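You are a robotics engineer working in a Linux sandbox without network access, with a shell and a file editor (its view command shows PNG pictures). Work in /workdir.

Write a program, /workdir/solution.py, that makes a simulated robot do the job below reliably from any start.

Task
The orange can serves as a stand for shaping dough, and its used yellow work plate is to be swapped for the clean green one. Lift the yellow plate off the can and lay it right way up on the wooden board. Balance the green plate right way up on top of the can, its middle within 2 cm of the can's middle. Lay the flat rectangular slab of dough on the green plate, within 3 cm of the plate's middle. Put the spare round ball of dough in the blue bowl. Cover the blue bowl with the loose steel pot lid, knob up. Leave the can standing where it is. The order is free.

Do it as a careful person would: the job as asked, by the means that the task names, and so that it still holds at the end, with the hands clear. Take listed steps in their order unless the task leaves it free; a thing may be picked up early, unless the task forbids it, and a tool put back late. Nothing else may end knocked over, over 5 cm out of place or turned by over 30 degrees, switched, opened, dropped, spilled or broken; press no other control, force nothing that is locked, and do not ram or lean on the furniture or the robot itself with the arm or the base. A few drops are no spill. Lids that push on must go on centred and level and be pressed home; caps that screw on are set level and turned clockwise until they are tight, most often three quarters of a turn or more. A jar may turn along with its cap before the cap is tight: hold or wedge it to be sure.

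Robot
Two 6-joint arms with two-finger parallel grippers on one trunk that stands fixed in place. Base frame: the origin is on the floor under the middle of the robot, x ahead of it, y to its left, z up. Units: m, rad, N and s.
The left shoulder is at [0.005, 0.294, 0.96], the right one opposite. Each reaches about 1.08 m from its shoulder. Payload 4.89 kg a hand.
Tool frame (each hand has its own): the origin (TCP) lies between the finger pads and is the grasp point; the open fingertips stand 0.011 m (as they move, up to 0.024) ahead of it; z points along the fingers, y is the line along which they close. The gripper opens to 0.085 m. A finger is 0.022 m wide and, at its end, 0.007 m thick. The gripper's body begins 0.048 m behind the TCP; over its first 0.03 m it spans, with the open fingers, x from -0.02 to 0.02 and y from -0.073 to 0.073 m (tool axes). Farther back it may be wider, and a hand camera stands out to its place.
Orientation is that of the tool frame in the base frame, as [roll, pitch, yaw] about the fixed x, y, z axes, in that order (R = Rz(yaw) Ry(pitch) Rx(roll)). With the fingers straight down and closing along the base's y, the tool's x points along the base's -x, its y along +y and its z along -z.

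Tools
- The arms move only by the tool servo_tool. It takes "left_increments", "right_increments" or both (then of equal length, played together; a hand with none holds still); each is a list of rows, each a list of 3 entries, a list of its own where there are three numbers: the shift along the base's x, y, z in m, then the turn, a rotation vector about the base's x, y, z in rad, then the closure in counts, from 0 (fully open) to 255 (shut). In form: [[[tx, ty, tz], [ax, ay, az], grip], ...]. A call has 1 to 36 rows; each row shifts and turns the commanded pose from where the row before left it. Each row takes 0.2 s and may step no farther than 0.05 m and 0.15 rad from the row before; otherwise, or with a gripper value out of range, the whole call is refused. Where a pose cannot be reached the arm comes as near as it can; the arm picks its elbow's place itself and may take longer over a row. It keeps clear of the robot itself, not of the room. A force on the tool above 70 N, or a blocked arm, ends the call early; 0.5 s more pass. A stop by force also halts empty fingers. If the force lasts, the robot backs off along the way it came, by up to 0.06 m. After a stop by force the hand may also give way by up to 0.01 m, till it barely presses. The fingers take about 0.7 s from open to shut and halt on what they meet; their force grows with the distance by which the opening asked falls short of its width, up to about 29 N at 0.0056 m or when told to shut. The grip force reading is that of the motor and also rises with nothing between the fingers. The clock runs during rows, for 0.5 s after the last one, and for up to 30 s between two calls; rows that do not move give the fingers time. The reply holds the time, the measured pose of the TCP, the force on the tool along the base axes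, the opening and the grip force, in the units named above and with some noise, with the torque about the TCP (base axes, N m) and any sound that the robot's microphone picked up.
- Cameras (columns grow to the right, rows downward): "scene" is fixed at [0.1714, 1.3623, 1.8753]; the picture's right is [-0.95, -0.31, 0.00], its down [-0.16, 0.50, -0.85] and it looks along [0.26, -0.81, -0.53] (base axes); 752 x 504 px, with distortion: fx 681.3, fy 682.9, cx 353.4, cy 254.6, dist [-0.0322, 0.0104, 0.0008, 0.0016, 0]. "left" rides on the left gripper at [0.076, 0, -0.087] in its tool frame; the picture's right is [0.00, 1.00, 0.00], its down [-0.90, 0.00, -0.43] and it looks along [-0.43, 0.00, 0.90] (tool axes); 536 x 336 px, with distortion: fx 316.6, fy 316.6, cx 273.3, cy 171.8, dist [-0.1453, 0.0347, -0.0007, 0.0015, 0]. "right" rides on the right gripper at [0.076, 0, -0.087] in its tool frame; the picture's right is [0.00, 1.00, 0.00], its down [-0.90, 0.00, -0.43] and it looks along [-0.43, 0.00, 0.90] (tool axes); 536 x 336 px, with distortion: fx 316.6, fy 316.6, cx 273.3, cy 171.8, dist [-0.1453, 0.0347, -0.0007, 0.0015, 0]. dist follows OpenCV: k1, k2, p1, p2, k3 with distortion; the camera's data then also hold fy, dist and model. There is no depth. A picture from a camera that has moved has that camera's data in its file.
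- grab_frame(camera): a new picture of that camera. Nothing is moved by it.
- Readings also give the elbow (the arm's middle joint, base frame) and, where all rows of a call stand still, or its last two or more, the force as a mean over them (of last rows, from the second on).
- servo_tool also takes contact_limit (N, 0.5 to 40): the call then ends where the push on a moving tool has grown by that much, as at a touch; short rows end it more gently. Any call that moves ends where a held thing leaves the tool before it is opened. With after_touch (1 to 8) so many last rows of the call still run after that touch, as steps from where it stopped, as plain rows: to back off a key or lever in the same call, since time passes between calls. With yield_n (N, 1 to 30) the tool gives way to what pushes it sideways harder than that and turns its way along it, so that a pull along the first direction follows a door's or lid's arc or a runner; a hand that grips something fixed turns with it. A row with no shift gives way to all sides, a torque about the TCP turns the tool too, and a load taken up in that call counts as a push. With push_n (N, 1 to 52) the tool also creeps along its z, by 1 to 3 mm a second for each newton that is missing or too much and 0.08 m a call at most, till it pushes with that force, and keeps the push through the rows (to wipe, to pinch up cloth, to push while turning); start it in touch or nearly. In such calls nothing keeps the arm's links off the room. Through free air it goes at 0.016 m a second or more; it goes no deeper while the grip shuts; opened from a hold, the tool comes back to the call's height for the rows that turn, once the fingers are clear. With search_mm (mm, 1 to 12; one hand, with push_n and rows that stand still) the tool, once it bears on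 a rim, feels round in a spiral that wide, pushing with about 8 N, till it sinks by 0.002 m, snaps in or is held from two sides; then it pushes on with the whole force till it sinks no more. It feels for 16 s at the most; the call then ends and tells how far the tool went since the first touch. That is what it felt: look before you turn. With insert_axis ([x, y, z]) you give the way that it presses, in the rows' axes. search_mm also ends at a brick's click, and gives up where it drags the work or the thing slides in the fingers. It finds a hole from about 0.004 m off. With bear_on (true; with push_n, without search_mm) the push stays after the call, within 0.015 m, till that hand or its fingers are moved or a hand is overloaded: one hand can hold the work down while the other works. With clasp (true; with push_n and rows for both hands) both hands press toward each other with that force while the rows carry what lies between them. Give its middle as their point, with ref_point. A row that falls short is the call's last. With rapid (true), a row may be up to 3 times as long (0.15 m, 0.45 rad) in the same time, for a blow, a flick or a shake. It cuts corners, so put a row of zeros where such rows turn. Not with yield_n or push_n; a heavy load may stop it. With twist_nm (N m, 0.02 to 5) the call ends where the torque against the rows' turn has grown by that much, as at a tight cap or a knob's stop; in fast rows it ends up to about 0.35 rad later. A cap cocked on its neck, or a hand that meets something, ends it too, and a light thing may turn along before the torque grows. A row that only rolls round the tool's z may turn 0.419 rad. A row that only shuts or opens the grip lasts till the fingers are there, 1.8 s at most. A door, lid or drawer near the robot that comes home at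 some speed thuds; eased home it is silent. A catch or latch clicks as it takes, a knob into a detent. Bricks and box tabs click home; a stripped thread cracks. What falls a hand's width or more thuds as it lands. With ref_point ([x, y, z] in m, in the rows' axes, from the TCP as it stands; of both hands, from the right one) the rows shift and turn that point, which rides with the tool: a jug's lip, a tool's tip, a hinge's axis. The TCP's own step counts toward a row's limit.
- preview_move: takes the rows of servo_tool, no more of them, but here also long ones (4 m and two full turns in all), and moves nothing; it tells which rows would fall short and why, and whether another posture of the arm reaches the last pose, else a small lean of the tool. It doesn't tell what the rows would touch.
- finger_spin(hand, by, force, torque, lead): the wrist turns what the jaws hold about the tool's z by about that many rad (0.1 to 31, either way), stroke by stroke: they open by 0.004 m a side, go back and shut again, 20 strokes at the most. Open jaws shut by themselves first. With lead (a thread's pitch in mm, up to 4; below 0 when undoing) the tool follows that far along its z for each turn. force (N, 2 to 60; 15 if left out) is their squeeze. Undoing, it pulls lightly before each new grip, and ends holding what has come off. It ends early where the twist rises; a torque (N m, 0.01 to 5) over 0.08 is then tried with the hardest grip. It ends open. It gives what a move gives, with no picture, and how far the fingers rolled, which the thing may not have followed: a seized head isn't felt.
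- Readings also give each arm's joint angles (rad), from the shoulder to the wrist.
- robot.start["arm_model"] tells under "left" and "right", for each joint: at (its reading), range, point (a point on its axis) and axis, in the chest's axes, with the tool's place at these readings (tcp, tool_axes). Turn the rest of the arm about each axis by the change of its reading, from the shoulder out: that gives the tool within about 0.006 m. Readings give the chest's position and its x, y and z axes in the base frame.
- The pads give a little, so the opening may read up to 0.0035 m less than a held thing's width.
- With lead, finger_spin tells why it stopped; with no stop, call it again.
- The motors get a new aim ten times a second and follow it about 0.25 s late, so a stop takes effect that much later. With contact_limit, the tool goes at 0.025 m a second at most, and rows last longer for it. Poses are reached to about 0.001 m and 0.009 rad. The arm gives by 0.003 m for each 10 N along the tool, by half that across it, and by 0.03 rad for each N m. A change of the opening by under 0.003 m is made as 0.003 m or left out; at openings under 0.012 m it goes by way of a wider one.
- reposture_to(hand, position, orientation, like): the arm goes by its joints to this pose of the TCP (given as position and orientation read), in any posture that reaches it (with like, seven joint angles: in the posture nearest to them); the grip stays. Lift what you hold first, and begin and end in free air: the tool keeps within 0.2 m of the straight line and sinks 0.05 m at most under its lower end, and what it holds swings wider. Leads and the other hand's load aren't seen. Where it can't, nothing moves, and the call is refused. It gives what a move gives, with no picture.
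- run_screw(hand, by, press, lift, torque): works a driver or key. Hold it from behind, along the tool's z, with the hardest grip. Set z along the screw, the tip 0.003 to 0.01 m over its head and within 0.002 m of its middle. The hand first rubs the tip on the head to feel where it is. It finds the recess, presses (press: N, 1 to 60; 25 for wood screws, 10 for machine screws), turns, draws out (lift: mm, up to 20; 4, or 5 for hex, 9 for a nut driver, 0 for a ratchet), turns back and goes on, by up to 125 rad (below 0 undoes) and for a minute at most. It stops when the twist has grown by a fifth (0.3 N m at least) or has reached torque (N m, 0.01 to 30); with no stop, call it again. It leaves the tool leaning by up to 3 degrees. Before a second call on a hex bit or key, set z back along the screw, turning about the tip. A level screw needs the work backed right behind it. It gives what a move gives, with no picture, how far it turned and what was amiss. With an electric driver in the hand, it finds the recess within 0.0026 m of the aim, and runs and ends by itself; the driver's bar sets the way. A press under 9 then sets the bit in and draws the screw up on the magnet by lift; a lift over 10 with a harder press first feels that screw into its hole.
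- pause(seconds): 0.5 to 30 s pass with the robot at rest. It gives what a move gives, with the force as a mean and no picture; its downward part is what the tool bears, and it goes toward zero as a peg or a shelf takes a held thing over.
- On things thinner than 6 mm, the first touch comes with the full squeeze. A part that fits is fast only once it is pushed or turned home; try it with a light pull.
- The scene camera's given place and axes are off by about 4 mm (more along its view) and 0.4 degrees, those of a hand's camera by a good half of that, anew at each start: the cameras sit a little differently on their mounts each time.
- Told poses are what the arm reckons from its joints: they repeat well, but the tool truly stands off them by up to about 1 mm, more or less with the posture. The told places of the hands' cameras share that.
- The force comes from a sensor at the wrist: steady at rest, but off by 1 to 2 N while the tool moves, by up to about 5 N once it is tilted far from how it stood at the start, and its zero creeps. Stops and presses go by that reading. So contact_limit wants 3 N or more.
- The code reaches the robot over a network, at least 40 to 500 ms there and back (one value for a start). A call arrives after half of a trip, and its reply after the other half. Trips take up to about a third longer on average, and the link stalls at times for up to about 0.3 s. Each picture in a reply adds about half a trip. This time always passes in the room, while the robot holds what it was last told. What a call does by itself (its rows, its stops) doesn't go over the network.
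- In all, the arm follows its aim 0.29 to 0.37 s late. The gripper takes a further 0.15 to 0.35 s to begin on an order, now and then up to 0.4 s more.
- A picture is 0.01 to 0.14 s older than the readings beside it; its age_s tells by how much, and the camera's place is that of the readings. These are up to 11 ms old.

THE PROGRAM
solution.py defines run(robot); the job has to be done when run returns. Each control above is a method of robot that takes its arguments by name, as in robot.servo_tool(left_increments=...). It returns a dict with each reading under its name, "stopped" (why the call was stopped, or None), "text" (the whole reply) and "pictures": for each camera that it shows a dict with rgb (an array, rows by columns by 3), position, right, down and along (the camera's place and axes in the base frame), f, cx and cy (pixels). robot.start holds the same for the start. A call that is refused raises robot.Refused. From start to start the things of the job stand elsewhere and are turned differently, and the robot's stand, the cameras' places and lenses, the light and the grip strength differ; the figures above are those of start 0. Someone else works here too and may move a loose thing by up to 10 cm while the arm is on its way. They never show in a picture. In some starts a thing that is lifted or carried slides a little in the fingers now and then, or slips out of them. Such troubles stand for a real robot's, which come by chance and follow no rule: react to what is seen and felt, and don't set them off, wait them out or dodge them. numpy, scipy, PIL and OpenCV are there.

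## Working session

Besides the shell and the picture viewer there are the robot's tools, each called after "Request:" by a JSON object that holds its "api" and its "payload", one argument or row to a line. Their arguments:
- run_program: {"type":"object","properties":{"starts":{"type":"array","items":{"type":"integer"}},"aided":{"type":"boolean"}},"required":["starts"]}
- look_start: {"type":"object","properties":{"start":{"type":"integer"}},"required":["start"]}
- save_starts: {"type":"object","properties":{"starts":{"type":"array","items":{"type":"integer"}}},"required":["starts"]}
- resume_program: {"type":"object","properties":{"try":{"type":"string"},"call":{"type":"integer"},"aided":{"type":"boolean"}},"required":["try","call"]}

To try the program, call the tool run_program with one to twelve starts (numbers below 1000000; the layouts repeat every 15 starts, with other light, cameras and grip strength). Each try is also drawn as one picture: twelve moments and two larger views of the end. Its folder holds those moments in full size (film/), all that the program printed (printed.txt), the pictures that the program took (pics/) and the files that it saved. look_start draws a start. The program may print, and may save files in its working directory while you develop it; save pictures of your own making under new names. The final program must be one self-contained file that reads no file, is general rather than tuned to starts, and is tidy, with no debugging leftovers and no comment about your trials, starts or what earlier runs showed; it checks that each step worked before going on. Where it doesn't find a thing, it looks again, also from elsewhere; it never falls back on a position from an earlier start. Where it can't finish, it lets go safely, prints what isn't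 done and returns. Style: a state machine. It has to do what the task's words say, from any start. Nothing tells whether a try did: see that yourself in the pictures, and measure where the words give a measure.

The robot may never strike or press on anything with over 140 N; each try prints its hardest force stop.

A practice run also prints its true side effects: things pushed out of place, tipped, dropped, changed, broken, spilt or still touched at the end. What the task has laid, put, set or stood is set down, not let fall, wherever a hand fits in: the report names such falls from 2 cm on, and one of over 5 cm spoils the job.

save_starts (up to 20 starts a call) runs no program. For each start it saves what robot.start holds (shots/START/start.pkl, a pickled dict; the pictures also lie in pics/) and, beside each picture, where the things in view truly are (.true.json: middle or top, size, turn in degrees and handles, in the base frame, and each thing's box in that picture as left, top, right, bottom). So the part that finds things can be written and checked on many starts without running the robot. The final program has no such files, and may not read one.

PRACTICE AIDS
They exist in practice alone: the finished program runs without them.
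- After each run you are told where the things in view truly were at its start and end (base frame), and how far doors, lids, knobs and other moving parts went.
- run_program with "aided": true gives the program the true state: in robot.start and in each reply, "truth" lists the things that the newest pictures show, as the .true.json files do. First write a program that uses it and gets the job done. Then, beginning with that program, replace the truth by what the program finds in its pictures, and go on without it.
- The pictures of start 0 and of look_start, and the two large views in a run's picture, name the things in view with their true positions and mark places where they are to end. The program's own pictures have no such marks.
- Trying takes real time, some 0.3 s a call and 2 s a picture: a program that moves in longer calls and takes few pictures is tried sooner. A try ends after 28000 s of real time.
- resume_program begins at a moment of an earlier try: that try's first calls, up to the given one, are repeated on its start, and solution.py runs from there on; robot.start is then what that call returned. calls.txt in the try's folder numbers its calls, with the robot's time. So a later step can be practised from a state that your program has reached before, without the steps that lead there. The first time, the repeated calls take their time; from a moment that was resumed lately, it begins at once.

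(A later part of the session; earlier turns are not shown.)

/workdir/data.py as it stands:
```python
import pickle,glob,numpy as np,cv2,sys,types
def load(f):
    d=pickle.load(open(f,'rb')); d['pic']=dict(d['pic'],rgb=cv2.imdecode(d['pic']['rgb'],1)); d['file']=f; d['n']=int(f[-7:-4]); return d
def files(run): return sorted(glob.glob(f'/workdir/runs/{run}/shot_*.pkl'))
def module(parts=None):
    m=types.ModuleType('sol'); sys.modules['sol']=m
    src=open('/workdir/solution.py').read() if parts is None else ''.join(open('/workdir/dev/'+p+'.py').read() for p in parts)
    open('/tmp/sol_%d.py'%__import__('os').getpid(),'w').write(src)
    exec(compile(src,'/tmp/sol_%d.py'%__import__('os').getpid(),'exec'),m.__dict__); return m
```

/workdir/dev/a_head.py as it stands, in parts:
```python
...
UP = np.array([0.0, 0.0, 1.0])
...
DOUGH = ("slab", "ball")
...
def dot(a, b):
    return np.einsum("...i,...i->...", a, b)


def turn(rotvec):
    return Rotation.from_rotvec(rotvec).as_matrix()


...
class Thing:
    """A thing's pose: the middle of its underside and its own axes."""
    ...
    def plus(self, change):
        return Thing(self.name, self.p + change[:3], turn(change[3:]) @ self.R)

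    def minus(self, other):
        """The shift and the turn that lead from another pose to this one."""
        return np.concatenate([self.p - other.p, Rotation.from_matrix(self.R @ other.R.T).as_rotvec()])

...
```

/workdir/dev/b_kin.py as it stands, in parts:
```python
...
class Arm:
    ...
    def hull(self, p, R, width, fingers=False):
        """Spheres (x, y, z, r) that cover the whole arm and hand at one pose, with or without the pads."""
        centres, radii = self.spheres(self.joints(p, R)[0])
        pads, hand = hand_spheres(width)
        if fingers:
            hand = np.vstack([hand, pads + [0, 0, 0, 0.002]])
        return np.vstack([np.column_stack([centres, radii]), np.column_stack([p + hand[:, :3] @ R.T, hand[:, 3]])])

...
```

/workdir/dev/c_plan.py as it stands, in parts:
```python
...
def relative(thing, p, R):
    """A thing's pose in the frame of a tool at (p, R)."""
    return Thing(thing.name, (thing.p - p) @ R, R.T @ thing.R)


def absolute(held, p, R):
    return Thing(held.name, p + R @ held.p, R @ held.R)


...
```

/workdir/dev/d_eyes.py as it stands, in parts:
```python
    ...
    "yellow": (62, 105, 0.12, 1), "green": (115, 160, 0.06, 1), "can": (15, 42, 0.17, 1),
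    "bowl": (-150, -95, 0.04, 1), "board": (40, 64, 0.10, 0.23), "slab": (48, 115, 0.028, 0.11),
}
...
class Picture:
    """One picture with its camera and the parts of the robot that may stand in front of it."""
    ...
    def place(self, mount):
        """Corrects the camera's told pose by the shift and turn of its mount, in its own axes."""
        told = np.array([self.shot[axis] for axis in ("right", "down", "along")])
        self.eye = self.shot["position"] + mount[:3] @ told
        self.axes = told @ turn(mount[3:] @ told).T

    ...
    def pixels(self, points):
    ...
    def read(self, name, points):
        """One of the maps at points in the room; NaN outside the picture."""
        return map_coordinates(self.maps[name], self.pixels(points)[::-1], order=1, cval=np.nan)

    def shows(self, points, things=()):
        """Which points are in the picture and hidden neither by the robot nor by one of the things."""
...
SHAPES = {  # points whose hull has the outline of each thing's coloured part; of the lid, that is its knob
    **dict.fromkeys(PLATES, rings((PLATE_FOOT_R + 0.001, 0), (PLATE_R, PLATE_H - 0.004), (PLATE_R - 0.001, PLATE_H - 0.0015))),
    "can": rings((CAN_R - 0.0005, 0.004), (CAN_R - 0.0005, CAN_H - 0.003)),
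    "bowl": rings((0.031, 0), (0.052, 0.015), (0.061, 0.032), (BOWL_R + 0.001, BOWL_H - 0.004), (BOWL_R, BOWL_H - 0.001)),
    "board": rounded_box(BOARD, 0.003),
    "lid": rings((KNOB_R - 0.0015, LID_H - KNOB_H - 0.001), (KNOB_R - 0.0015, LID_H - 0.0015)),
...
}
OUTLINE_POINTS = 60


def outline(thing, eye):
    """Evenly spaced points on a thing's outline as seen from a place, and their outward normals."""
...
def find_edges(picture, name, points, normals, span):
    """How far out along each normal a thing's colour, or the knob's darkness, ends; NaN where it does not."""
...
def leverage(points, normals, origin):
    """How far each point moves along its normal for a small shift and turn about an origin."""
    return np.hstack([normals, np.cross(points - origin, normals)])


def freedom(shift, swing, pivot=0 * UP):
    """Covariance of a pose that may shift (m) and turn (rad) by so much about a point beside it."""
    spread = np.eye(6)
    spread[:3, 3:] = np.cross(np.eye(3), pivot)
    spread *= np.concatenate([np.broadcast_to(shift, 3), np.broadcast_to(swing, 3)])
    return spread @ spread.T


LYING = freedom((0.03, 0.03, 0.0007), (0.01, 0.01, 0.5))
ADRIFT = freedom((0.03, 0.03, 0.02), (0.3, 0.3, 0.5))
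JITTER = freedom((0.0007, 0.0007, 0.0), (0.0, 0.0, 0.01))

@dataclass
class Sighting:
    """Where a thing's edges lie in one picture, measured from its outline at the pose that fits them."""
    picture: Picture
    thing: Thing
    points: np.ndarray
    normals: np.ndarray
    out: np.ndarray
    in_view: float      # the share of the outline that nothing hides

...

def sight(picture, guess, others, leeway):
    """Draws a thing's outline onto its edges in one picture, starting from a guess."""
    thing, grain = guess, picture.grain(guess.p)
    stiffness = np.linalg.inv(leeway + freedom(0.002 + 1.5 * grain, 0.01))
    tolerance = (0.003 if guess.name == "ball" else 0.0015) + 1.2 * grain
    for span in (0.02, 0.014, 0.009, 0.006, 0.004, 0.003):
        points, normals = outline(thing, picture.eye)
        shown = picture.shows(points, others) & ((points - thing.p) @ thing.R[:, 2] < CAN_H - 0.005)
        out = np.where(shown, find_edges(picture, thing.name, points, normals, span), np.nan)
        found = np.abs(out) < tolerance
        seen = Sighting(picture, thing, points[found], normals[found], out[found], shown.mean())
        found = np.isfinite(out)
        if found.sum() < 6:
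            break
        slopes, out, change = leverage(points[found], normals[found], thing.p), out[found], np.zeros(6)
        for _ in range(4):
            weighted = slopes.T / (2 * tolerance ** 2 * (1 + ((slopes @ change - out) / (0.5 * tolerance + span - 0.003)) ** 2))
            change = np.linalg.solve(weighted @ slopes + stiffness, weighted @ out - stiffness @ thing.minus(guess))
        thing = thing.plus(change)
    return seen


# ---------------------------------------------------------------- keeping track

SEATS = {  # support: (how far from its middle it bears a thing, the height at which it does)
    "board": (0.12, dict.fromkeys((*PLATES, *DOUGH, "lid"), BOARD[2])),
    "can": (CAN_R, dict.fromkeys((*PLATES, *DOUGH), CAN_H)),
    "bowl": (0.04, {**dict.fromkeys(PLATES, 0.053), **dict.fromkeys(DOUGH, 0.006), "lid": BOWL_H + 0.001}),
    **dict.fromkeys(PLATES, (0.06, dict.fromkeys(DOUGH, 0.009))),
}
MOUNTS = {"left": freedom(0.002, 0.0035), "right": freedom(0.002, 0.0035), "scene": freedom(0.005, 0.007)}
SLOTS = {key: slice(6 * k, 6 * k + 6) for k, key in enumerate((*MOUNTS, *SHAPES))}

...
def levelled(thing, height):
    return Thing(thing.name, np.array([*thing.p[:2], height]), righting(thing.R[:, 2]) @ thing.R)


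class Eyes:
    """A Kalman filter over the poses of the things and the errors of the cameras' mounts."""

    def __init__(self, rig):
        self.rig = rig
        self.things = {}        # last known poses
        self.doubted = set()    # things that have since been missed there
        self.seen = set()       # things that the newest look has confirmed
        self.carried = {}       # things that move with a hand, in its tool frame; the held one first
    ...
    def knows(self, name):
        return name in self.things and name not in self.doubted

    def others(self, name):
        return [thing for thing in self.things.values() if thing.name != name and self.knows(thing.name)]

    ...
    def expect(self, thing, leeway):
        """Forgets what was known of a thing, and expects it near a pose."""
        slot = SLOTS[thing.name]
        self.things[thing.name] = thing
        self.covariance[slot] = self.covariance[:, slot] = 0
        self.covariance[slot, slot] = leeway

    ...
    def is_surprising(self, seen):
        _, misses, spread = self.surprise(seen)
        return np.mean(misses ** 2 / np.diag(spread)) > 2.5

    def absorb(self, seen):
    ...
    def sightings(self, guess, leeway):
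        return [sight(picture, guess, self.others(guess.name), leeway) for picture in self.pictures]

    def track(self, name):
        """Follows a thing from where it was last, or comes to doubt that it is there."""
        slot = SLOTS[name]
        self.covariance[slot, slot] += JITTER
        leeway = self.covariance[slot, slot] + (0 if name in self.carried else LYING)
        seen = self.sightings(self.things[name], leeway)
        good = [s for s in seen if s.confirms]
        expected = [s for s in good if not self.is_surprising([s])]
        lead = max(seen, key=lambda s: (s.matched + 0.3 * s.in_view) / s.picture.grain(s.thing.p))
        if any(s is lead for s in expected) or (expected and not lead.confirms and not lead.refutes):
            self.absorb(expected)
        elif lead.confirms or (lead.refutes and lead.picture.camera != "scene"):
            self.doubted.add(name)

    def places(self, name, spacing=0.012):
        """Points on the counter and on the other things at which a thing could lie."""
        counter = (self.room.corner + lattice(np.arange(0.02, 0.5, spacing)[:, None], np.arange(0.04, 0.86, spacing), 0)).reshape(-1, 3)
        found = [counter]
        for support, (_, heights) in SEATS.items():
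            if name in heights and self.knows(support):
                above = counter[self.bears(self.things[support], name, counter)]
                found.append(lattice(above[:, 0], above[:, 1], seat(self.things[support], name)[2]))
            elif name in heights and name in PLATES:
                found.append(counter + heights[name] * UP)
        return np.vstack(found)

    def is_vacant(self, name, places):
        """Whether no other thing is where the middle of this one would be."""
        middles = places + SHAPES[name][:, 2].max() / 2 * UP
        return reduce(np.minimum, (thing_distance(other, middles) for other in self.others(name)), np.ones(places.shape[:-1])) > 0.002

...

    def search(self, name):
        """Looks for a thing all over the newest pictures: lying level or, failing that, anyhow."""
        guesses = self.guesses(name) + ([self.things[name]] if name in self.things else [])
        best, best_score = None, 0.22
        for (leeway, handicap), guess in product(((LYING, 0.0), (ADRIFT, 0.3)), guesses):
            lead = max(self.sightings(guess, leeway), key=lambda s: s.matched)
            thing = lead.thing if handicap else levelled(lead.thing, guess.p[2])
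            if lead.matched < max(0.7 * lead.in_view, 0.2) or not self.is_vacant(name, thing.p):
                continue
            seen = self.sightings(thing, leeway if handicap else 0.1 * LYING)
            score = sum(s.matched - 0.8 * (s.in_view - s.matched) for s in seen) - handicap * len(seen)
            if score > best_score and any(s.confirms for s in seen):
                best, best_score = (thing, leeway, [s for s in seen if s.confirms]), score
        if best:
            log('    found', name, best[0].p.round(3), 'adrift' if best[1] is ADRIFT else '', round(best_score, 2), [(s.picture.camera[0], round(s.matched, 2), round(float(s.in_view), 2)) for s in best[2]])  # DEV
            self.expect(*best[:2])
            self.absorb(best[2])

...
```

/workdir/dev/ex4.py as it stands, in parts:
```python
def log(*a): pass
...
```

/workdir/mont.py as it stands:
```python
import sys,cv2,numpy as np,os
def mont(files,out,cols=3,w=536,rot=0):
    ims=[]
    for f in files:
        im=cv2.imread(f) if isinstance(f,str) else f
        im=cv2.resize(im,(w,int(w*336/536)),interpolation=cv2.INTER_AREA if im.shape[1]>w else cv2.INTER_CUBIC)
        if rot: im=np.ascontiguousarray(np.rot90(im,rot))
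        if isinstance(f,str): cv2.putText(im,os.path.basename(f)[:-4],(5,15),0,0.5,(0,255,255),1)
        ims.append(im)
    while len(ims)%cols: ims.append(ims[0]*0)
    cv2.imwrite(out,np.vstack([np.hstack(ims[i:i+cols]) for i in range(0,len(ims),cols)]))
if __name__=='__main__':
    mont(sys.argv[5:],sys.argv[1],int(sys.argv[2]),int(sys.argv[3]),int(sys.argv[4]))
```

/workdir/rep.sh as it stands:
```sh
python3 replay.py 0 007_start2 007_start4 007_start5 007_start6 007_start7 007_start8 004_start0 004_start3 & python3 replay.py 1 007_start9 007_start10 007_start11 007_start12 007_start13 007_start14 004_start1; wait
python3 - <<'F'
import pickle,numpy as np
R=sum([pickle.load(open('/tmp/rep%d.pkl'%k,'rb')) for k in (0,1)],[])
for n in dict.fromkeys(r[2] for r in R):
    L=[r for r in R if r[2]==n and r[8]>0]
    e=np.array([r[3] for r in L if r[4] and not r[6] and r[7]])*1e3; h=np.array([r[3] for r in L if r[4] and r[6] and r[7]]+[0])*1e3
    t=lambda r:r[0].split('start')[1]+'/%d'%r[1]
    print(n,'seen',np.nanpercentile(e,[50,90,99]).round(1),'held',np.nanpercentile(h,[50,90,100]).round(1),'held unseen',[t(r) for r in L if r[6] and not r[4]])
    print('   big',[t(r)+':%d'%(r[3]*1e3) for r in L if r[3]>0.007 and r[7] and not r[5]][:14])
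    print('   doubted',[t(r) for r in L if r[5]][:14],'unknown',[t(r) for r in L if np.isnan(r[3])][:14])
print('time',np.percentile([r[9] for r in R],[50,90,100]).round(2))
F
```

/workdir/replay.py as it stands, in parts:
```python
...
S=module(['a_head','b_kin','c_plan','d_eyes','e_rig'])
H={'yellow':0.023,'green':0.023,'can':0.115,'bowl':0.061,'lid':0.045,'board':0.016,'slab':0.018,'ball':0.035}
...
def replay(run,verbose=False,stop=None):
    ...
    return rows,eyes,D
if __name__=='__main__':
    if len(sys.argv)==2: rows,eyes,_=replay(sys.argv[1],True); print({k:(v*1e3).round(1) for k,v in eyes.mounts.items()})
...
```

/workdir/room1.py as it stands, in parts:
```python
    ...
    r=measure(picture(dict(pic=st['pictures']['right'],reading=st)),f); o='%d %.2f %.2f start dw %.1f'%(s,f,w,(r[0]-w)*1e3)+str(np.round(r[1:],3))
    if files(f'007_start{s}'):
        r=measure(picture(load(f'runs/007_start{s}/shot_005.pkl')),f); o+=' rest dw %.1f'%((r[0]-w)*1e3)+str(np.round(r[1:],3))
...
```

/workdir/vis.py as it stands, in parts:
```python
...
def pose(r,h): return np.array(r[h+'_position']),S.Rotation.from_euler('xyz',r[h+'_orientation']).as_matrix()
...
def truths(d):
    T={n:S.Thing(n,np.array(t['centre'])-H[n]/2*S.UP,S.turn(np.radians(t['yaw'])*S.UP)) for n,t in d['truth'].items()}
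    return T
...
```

```bash
cd /workdir; cat > dbg.py <<'E'
"""python3 dbg.py out run/n:name ... : overlay of beliefs + mask of that thing after replaying to shot n"""
import sys
from replay import *
from mont import mont
def draw(pic,things,name,scale=1.0):
    im=np.ascontiguousarray(pic.shot['rgb'][...,::-1]); m=pic.maps[name]>0.5
    e=m&~cv2.erode(m.astype('u1'),np.ones((3,3))).astype(bool); im[e]=(255,0,255)
    im=cv2.resize(im,None,fx=scale,fy=scale)
    for t in things:
        P,n=S.outline(t,pic.eye); sh=pic.shows(P,[o for o in things if o.name!=t.name]); out=S.find_edges(pic,t.name,P,n,0.003)
        if t.name!=name: P,sh,out=P[::3],sh[::3],out[::3]
        for u,v,s,o in zip(*pic.pixels(P),sh,out):
            cv2.circle(im,(int((u+.5)*scale),int((v+.5)*scale)),1,((0,255,0) if np.isfinite(o) else (0,0,255)) if s else (255,128,0),-1)
    return im
if __name__=='__main__':
  ims=[]
  for a in sys.argv[2:]:
    w,name=a.split(':')[:2]; s,n=w.split('/'); cams=(a.split(':')+['lrs'])[2]
    run=s if '_' in s else f'004_start{s}' if s in('0','1','3') else f'007_start{s}'
    rows,eyes,D=replay(run,stop=int(n)); d=[x for x in D if x['n']==int(n)][0]; t=d['truth'][name]
    tr=S.Thing(name,np.array(t['centre'])-H[name]/2*S.UP,S.turn(np.radians(t['yaw'])*S.UP))
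    if name in eyes.carried: tr=eyes.things[name]
    for pic in eyes.pictures:
        if pic.camera[0] not in cams: continue
        z=S.sight(pic,tr,eyes.others(name),S.LYING)
        print(a,pic.camera,'in_view %.2f matched %.2f'%(z.in_view,z.matched),'err',((z.thing.p-tr.p)*1e3).round(1),'tilt',t['tilt'])
        im=draw(pic,eyes.others(name)+[tr],name,1.25); cv2.putText(im,a,(5,15),0,0.6,(0,255,255),2); ims.append(im)
  mont(ims,sys.argv[1],2,670)
E
python3 dbg.py view/o1.png 2/6:bowl:l 4/6:bowl:l 0/6:can:lr 6/6:ball:rs
```

```text
2/6:bowl:l left in_view 0.60 matched 0.35 err [-4.9  7.4 -1.4] tilt 0
4/6:bowl:l left in_view 0.47 matched 0.33 err [-1.5  7.9 -0.9] tilt 0
0/6:can:lr left in_view 0.60 matched 0.35 err [ 0.8 -1.4 -0.4] tilt 0
0/6:can:lr right in_view 0.57 matched 0.35 err [ 0.7  2.6 -0.6] tilt 0
6/6:ball:rs right in_view 1.00 matched 1.00 err [ 1.6 -0.6  0.6] tilt 13
6/6:ball:rs scene in_view 0.33 matched 0.33 err [3.9 0.5 0.1] tilt 13
```

View /workdir/view/o1.png

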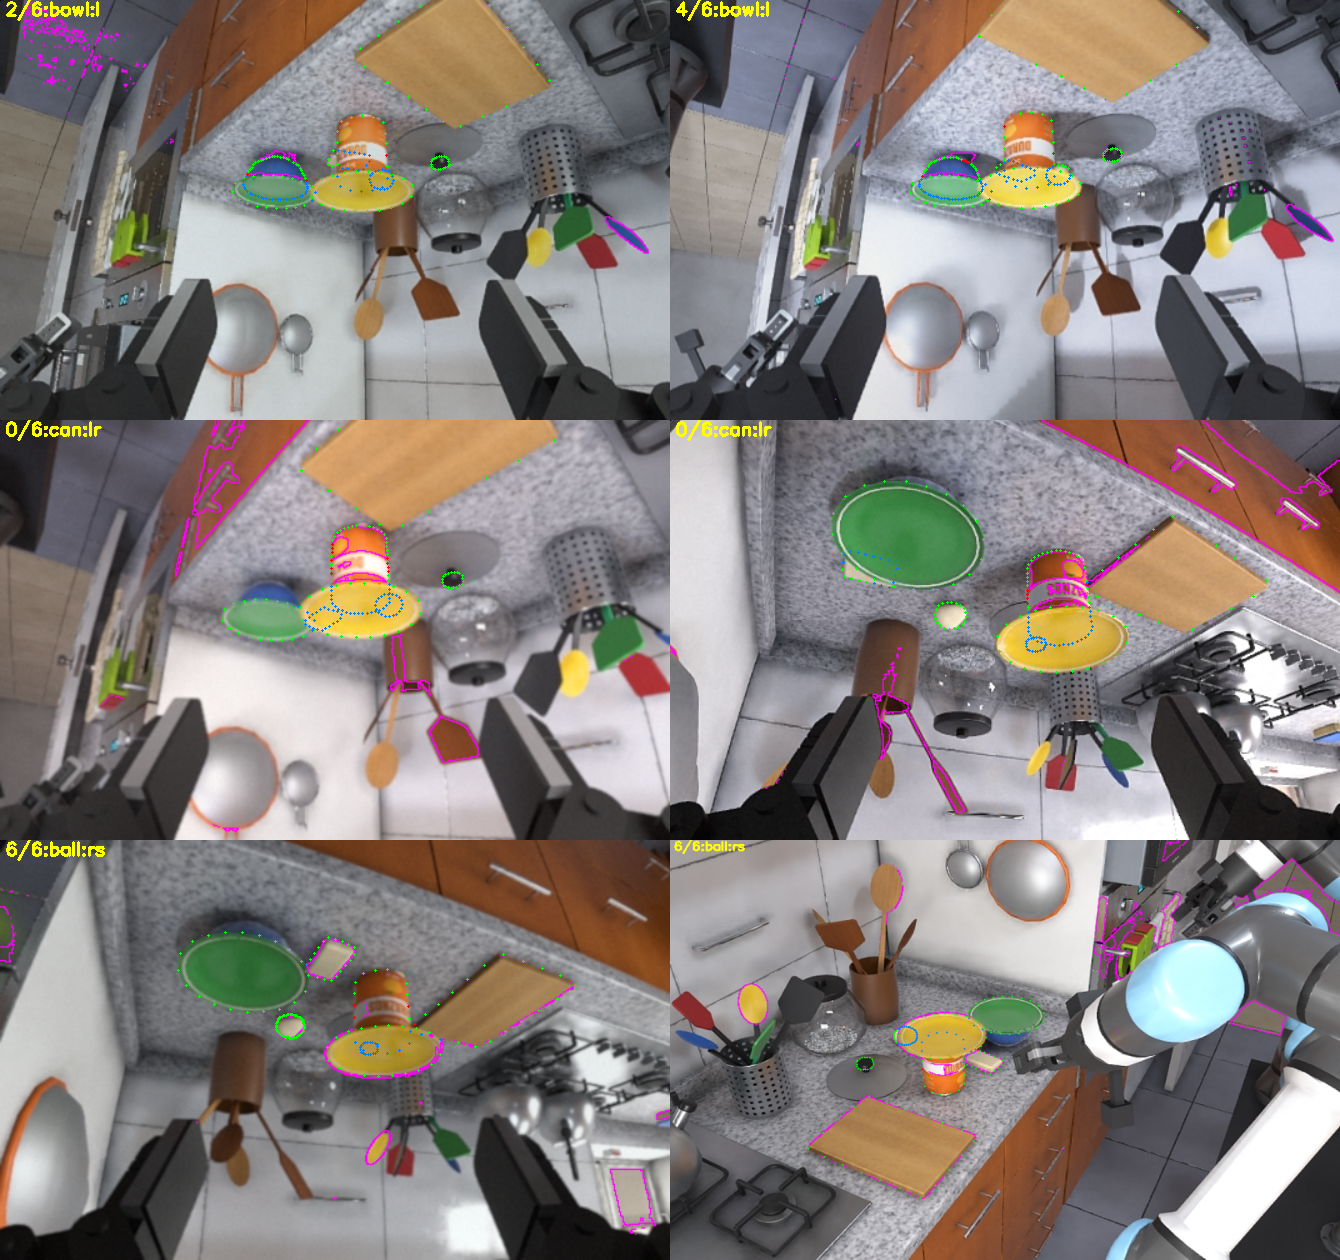

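```bash
cd /workdir; python3 dbg.py view/o1.png 2/15:can 8/16:bowl 11/33:bowl 13/44:bowl 12/8:lid 8/32:lid 10/42:lid 9/48:yellow
```

```text
2/15:can right in_view 0.52 matched 0.17 err [-8.6 23.6  0.4] tilt 0
8/16:bowl left in_view 0.68 matched 0.35 err [-10.1  16.5  -0.4] tilt 0
11/33:bowl right in_view 0.45 matched 0.25 err [-6.2 -3.9 -1.5] tilt 0
13/44:bowl left in_view 0.00 matched 0.00 err [0. 0. 0.] tilt 0
13/44:bowl right in_view 0.33 matched 0.30 err [-0.2 -1.   0. ] tilt 0
12/8:lid left in_view 0.18 matched 0.13 err [6.4 0.3 0.3] tilt 0
8/32:lid right in_view 0.48 matched 0.27 err [-5.6 -9.3  0.3] tilt 0
10/42:lid left in_view 0.98 matched 0.87 err [ 0.9 -0.8  1.5] tilt 0
9/48:yellow right in_view 0.48 matched 0.28 err [-5.2 21.2  0.6] tilt 0
```

View /workdir/view/o1.png

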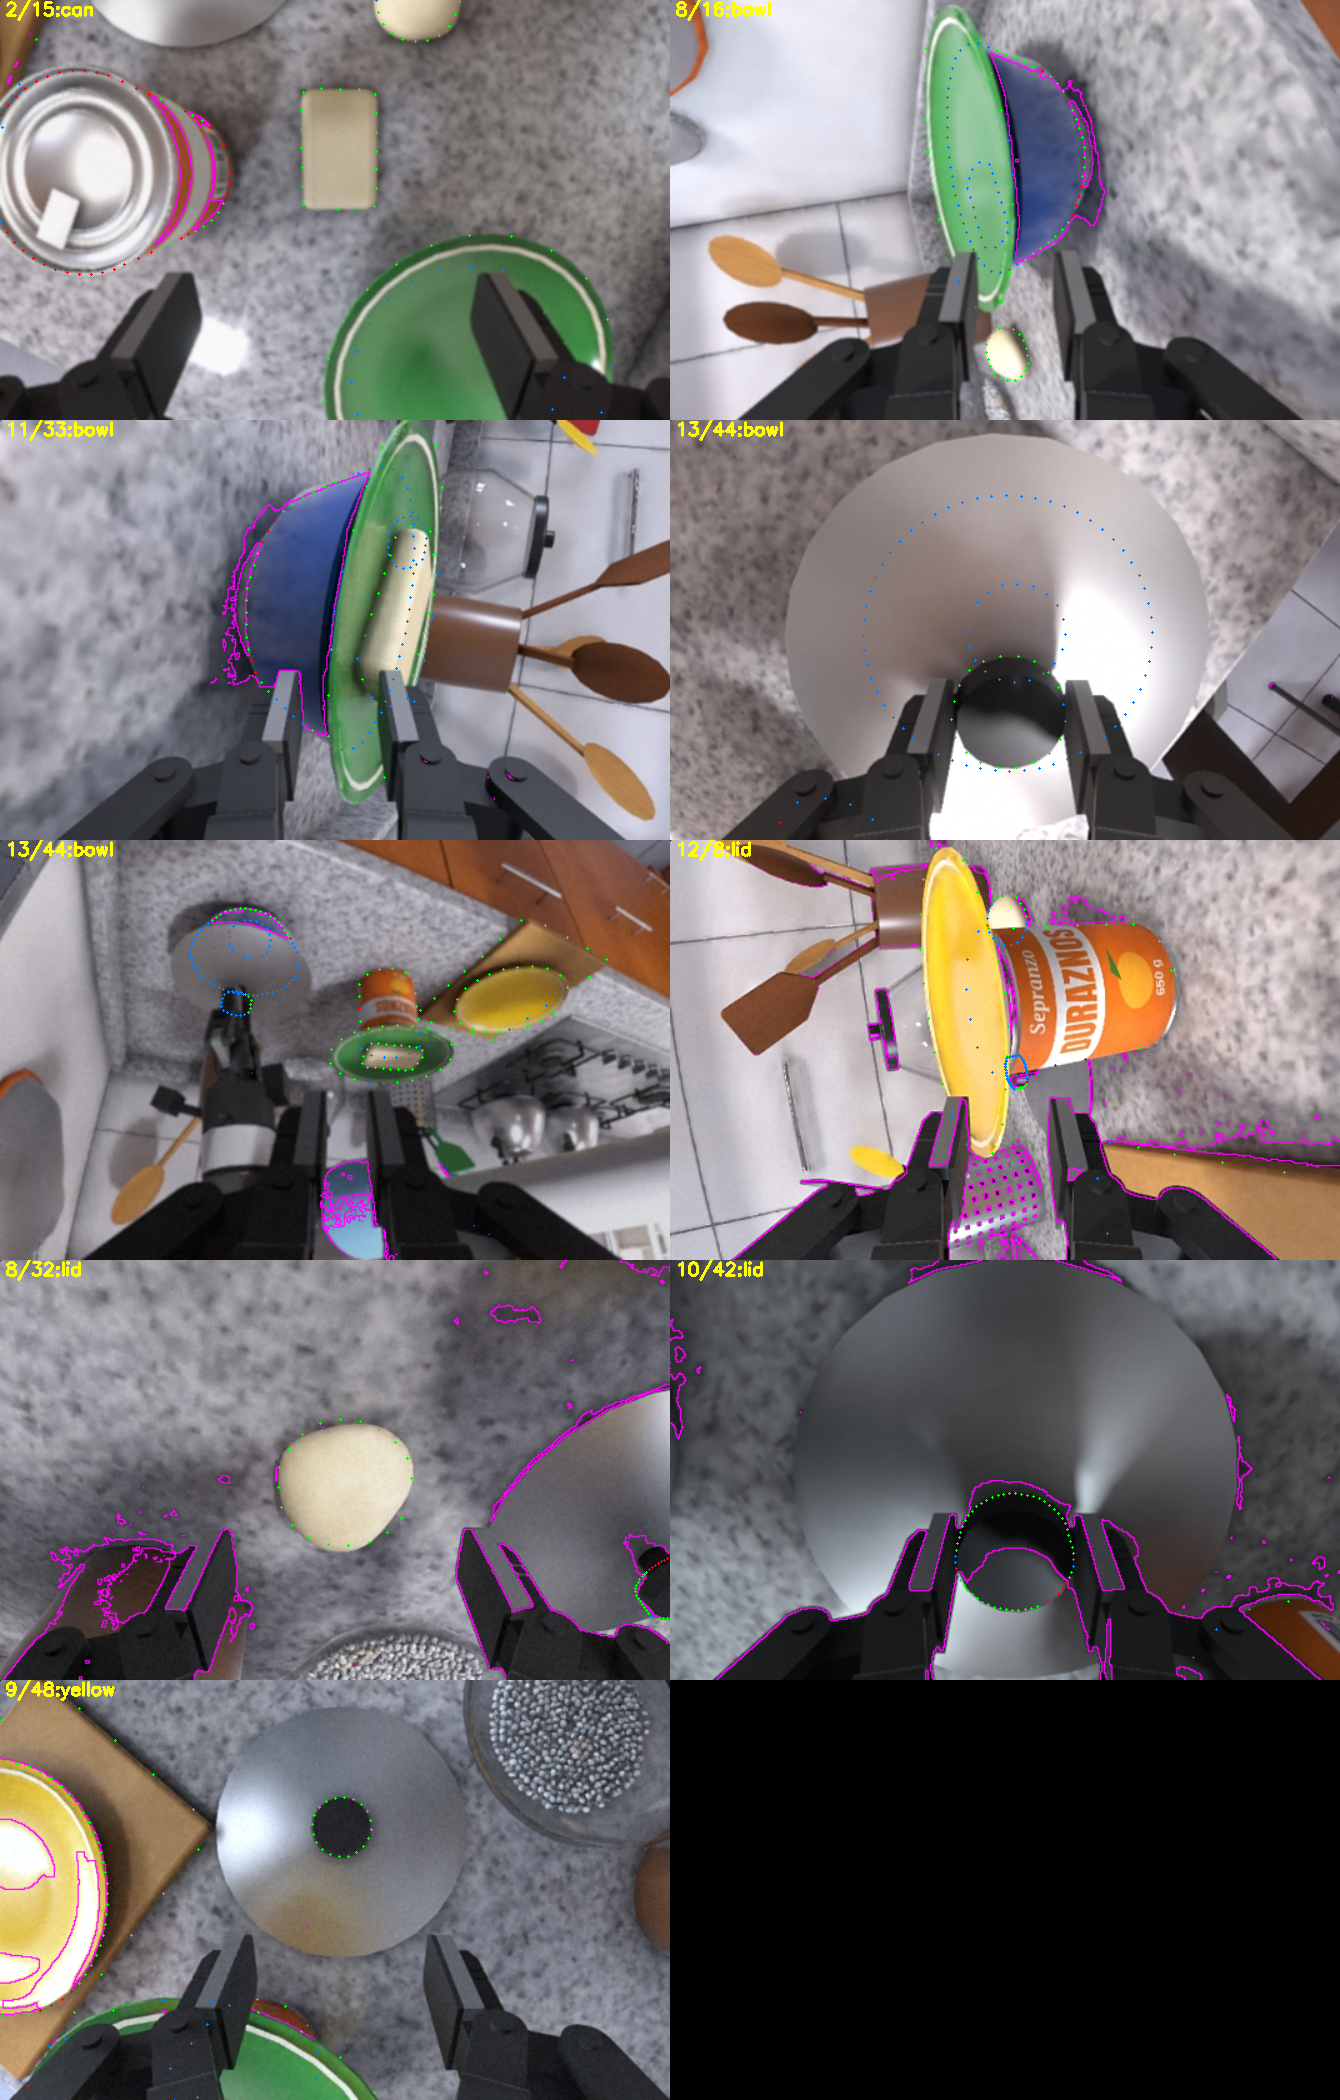

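```bash
cd /workdir; python3 - <<'E'
p='/workdir/dev/d_eyes.py'; s=open(p).read()
s=s.replace('''OUTLINE_POINTS = 60
''','''OFF_COLOUR = {"can": ((0.05, 0.088), (0.106, 1)), "bowl": ((-1, 0.008),)}    # heights without a clean edge
OUTLINE_POINTS = 60
''')
old=s[s.index("def sight(picture"):s.index("# ---------------------------------------------------------------- keeping track")]
new='''def sight(picture, guess, others, leeway):
    """Draws a thing's outline onto its edges in one picture, starting from a guess."""
    thing, grain = guess, picture.grain(guess.p)
    leeway = leeway + freedom(0.0015 + grain, 0.01)
    tolerance = (0.003 if guess.name == "ball" else 0.0015) + 1.2 * grain
    slopes = leverage(*outline(guess, picture.eye), guess.p)
    widest = min(2 * np.sqrt(dot(slopes @ leeway, slopes).max()), 0.02)
    for span in (*np.geomspace(widest, 0.003, 2 + int(widest / 0.005)), 0.003):
        points, normals = outline(thing, picture.eye)
        shown, heights = picture.shows(points, others), (points - thing.p) @ thing.R[:, 2]
        for low, high in OFF_COLOUR.get(thing.name, ()):
            shown &= (heights < low) | (heights > high)
        out = np.where(shown, find_edges(picture, thing.name, points, normals, span), np.nan)
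        found = np.abs(out) < tolerance
        seen = Sighting(picture, thing, points[found], normals[found], out[found], shown.mean())
        found = np.isfinite(out)
        if found.sum() < 6:
            break
        slopes, out, change = leverage(points[found], normals[found], thing.p), out[found], np.zeros(6)
        for _ in range(4):
            weighted = leeway @ slopes.T / (2 * tolerance ** 2 * (1 + ((slopes @ change - out) / (0.5 * tolerance + span - 0.003)) ** 2))
            change = np.linalg.solve(weighted @ slopes + np.eye(6), weighted @ out - thing.minus(guess))
        thing = thing.plus(change)
    return seen


def evidence(sightings):
    """How strongly sightings speak for a pose: found outline counts for it, missing outline against it."""
    return sum(s.matched - 1.2 * (s.in_view - s.matched) for s in sightings)


'''
s=s.replace(old,new)
old=s[s.index("    def track(self, name):"):s.index("    def places(self")]
new='''    def track(self, name):
        """Follows a thing from where it was last. Returns the evidence that a search has to beat, or None."""
        slot = SLOTS[name]
        self.covariance[slot, slot] += JITTER
        seen = self.sightings(self.things[name], self.covariance[slot, slot])
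        good = [s for s in seen if s.confirms]
        lead = max(seen, key=lambda s: s.in_view / s.picture.grain(s.thing.p))
        if lead.confirms and self.is_surprising([lead]):
            self.expect(self.things[name], self.covariance[slot, slot] + LYING)
        if lead.confirms or (good and lead.in_view < 0.3):
            self.absorb([s for s in good if not self.is_surprising([s])] or good)
        elif lead.refutes and lead.picture.camera != "scene":
            self.doubted.add(name)
        return max(evidence(seen), 0) + 0.2 if lead.matched < 0.7 * lead.in_view - 0.07 else None

'''
s=s.replace(old,new)
old=s[s.index("    def search(self, name):"):]
new='''    def search(self, name, bar):
        """The best find of a thing in the newest pictures, lying level or anyhow, if its evidence beats the bar."""
        last = [self.things[name]] if name in self.things else []
        guesses = last if name in self.carried else self.guesses(name) + last
        best = None
        for (leeway, handicap), guess in product(((LYING, 0.0), (ADRIFT, 0.3)), guesses):
            lead = max(self.sightings(guess, leeway), key=lambda s: s.matched)
            thing = lead.thing if handicap else levelled(lead.thing, guess.p[2])
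            if lead.matched < max(0.7 * lead.in_view, 0.2) or not self.is_vacant(name, thing.p):
                continue
            seen = self.sightings(thing, leeway if handicap else 0.01 * LYING)
            good = [s for s in seen if s.confirms]
            score = evidence(seen) - handicap * len(good)
            if good and score > bar:
                best, bar = Find(score, thing, leeway, good), score
        return best

    def update(self):
        self.seen = set()
        for name, hold in self.carried.items():
            p, R = self.rig.pose(self.carrier)
            thing = absolute(hold, p, R)
            self.expect(thing, freedom(0.004, 0.03 if name == "lid" else 0.12, p - thing.p))
        bars = {name: self.track(name) if name in self.things else None for name in SHAPES}
        for name in SHAPES:
            if (self.knows(name) and bars[name] is None) or name in self.carried:
                continue
            # The two pieces of dough have one colour, so the better fit has the first claim on a place.
            rivals = [rival for rival in DOUGH if rival != name and name in DOUGH and rival not in self.carried
                      and (rival in self.seen or not self.knows(rival))]
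            was_doubted = set(self.doubted)
            self.doubted.update(rivals)
            finds = [self.search(candidate, (candidate == name and bars[name]) or 0.22) for candidate in (name, *rivals)]
            self.doubted = was_doubted
            for find in sorted(filter(None, finds), key=lambda f: -f.score):
                self.take(find)
        for name in self.carried:
            self.carried[name] = relative(self.things[name], *self.rig.pose(self.carrier))
'''
# simpler rivalry
new=new[:new.index("        bars = {name")]+'''        bars = {name: self.track(name) if name in self.things else None for name in SHAPES}
        for name in SHAPES:
            if name not in self.carried and (bars[name] or not self.knows(name)):
                self.take(self.search(name, bars[name] or 0.22))
        for name in self.carried:
            self.carried[name] = relative(self.things[name], *self.rig.pose(self.carrier))

    def take(self, find):
        if find:
            log('    found', find.thing.name, find.thing.p.round(3), 'adrift' if find.leeway is ADRIFT else '', round(find.score, 2), [(s.picture.camera[0], round(s.matched, 2), round(float(s.in_view), 2)) for s in find.sightings])  # DEV
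            self.expect(find.thing, find.leeway)
            self.absorb(find.sightings)
'''
s=s.replace(old,new)
s=s.replace('''class Eyes:''','''@dataclass
class Find:
    score: float
    thing: Thing
    leeway: np.ndarray
    sightings: list


class Eyes:''')
s=s.replace("if thing.name != name and self.knows(thing.name)]","if thing.name != name and (self.knows(thing.name) or thing.name in self.carried)]")
open(p,'w').write(s)
E
cat > swap.py <<'E'
from vis import *
cams=pickle.load(open('/tmp/cams.pkl','rb'))
def picture(d):
    r=d['reading']; sp=[arms[h].hull(*pose(r,h),r[h+'_grip_width'],True) for h in S.HANDS]
    return S.Picture(d['cam'],d['pic'],cams[(d['file'].split('/')[-2],d['cam'])],np.vstack(sp))
R={}
for f in sorted(glob.glob('runs/007_*/shot_*.pkl'))[::2]:
    d=load(f)
    if d['held']: continue
    pic=picture(d); T=truths(d)
    for n in S.DOUGH:
        if n not in T or d['truth'][n]['at']!=d['n'] or d['truth'][n]['tilt']>15: continue
        o=[t for t in T.values() if t.name!=n]; a=S.sight(pic,T[n],o,S.LYING)
        if a.in_view<0.2: continue
        m='slab' if n=='ball' else 'ball'
        b=max((S.sight(pic,S.Thing(m,T[n].p,S.turn(y*S.UP)),o,S.LYING) for y in ((0,0.8,1.6,2.4) if m=='slab' else (0,))),key=lambda s:S.evidence([s]))
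        R.setdefault((n,d['cam']=='scene',a.in_view>0.7),[]).append((a.matched/a.in_view,b.matched/max(b.in_view,0.01),S.evidence([a])-S.evidence([b])))
for k,v in sorted(R.items()):
    v=np.array(v); print(k,len(v),'true',np.percentile(v[:,0],[0,5,25,50]).round(2),'swapped',np.percentile(v[:,1],[50,75,95,100]).round(2),'diff',np.percentile(v[:,2],[0,5,25,50]).round(2))
E
python3 swap.py
```

```text
('ball', False, np.False_) 31 true [0.   0.33 0.92 1.  ] swapped [0.77 0.86 1.   1.  ] diff [-0.1  -0.02  0.07  0.18]
('ball', False, np.True_) 62 true [0.57 0.69 0.97 1.  ] swapped [0.45 0.68 0.77 1.  ] diff [0.16 0.3  0.7  0.99]
('ball', True, np.False_) 4 true [0.57 0.62 0.82 0.9 ] swapped [0.78 0.85 0.87 0.88] diff [0.1  0.11 0.16 0.18]
('ball', True, np.True_) 13 true [0.77 0.87 0.95 1.  ] swapped [0.63 0.69 0.89 0.93] diff [0.15 0.23 0.51 0.65]
('slab', False, np.False_) 31 true [0.   0.31 0.84 1.  ] swapped [0.73 0.9  1.   1.  ] diff [-0.64 -0.2  -0.03  0.12]
('slab', False, np.True_) 74 true [0.7  0.8  0.97 1.  ] swapped [0.63 0.68 0.91 1.  ] diff [0.   0.13 0.56 0.77]
('slab', True, np.False_) 7 true [0.77 0.81 0.93 1.  ] swapped [0.96 1.   1.   1.  ] diff [-0.15 -0.13 -0.07  0.08]
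('slab', True, np.True_) 10 true [0.9  0.93 0.98 0.99] swapped [0.68 0.71 0.72 0.72] diff [0.34 0.45 0.6  0.62]
```

```bash
cd /workdir; python3 - <<'E'
p='/workdir/dev/d_eyes.py'; s=open(p).read()
s=s.replace('''                self.take(self.search(name, bars[name] or 0.22))
''','''                self.search(name, bars[name] or LEAST_EVIDENCE)
        for name, rival in (DOUGH, DOUGH[::-1]):
            if name in self.seen and not self.carried.keys() & set(DOUGH) and self.is_mistaken(name, rival):
                log('    mistaken', name)  # DEV
                self.things.pop(name), self.things.pop(rival, None)
                self.seen -= set(DOUGH)
                self.search(rival, LEAST_EVIDENCE)
                self.search(name, LEAST_EVIDENCE)
''')
s=s[:s.index("\n    def take(self, find):")]
s=s.replace('''@dataclass
class Find:
    score: float
    thing: Thing
    leeway: np.ndarray
    sightings: list


''','')
s=s.replace('''                best, bar = Find(score, thing, leeway, good), score
        return best
''','''                best, bar = (thing, leeway, good), score
        if best:
            log('    found', name, best[0].p.round(3), 'adrift' if best[1] is ADRIFT else '', round(bar, 2), [(s.picture.camera[0], round(s.matched, 2), round(float(s.in_view), 2)) for s in best[2]])  # DEV
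            self.expect(*best[:2])
            self.absorb(best[2])

    def is_mistaken(self, name, rival):
        """Whether the shape of the other piece of dough fits this one clearly better."""
        thing, others = self.things[name], [other for other in self.others(name) if other.name != rival]
        own = max(self.sightings(thing, JITTER), key=lambda s: s.in_view / s.picture.grain(thing.p))
        guesses = (Thing(rival, thing.p, turn(k * np.pi / 4 * UP)) for k in range(4))
        return (0.7 < own.in_view > own.matched + 0.1
                and any(evidence([sight(own.picture, guess, others, LYING)]) > evidence([own]) + 0.15 for guess in guesses))
''')
s=s.replace('''"""The best find of a thing in the newest pictures, lying level or anyhow, if its evidence beats the bar."""
        last = [self.things[name]] if name in self.things else []
        guesses = last if name in self.carried else self.guesses(name) + last
''','''"""Seeks a thing all over the newest pictures, lying level or anyhow, with evidence that beats the bar."""
        guesses = self.guesses(name) + ([self.things[name]] if name in self.things else [])
''')
s=s.replace("MOUNTS = {","LEAST_EVIDENCE = 0.2\nMOUNTS = {").replace("max(evidence(seen), 0) + 0.2 if","max(evidence(seen), 0) + LEAST_EVIDENCE if")
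s=s.replace('"bowl": (-150, -95, 0.04, 1)','"bowl": (-150, -95, 0.055, 1)')
open(p,'w').write(s)
E
time sh rep.sh
```

```text
yellow seen [1.2 2.1 3.1] held [2.2 3.7 8.9] held unseen []
   big ['0/10:8', '1/12:7']
   doubted [] unknown []
green seen [1.3 1.9 2.6] held [1.2 1.9 2.8] held unseen ['3/18', '11/36', '13/18']
   big []
   doubted [] unknown []
can seen [1.2 1.8 2.4] held [0. 0. 0.] held unseen []
   big []
   doubted ['11/23', '11/24', '11/25', '11/26'] unknown []
bowl seen [1.5 3.2 5.7] held [0. 0. 0.] held unseen []
   big ['3/6:7', '10/25:7']
   doubted ['2/32', '3/15', '11/30', '11/31'] unknown ['4/6', '4/7', '4/8', '4/9', '4/10', '4/12', '4/14', '4/15', '5/6', '5/7', '5/8', '5/9', '5/10', '5/12']
board seen [1.5 2.3 5.5] held [0. 0. 0.] held unseen []
   big ['1/10:11', '1/12:8', '1/14:7']
   doubted [] unknown []
lid seen [  1.1   2.4 333.6] held [1.2 2.3 3. ] held unseen []
   big ['0/8:33', '0/9:31', '0/10:30', '0/12:397', '0/14:398', '0/15:397', '0/16:398', '0/17:398', '0/18:398', '0/20:398', '0/22:398', '0/23:398', '0/24:398', '0/25:398']
   doubted ['14/12', '14/14', '14/15', '14/16', '14/17', '14/18'] unknown []
ball seen [  1.4   3.8 149.4] held [2.4 3.4 4.7] held unseen ['0/98', '0/100', '3/82', '3/84', '9/45', '13/36']
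   big ['0/87:7', '0/88:7', '0/89:39', '0/91:42', '0/95:16', '0/102:195', '0/103:195', '0/104:195', '0/105:195', '0/106:195', '0/108:178', '0/110:178', '0/113:178', '3/87:303']
   doubted ['0/94', '0/98', '0/100', '3/82', '3/84', '3/86', '3/92', '3/94', '3/97', '1/80', '1/83', '1/84', '1/85', '1/91'] unknown []
slab seen [ 1.6 14.4 65. ] held [3.3 5.2 7.5] held unseen ['13/28']
   big ['2/29:7', '2/35:12', '0/31:10', '0/32:8', '0/33:8', '0/35:69', '0/38:9', '0/39:9', '0/40:9', '0/41:9', '0/43:70', '0/47:11', '0/48:14', '0/49:14']
   doubted ['2/20', '0/27', '0/51', '0/59', '0/96', '0/97', '0/100', '3/35', '3/38', '3/39', '3/40', '3/41', '3/43', '3/47'] unknown ['5/6']
time [0.17 0.98 5.34]
real	2m23.413s
user	4m34.514s
sys	0m3.536s
```

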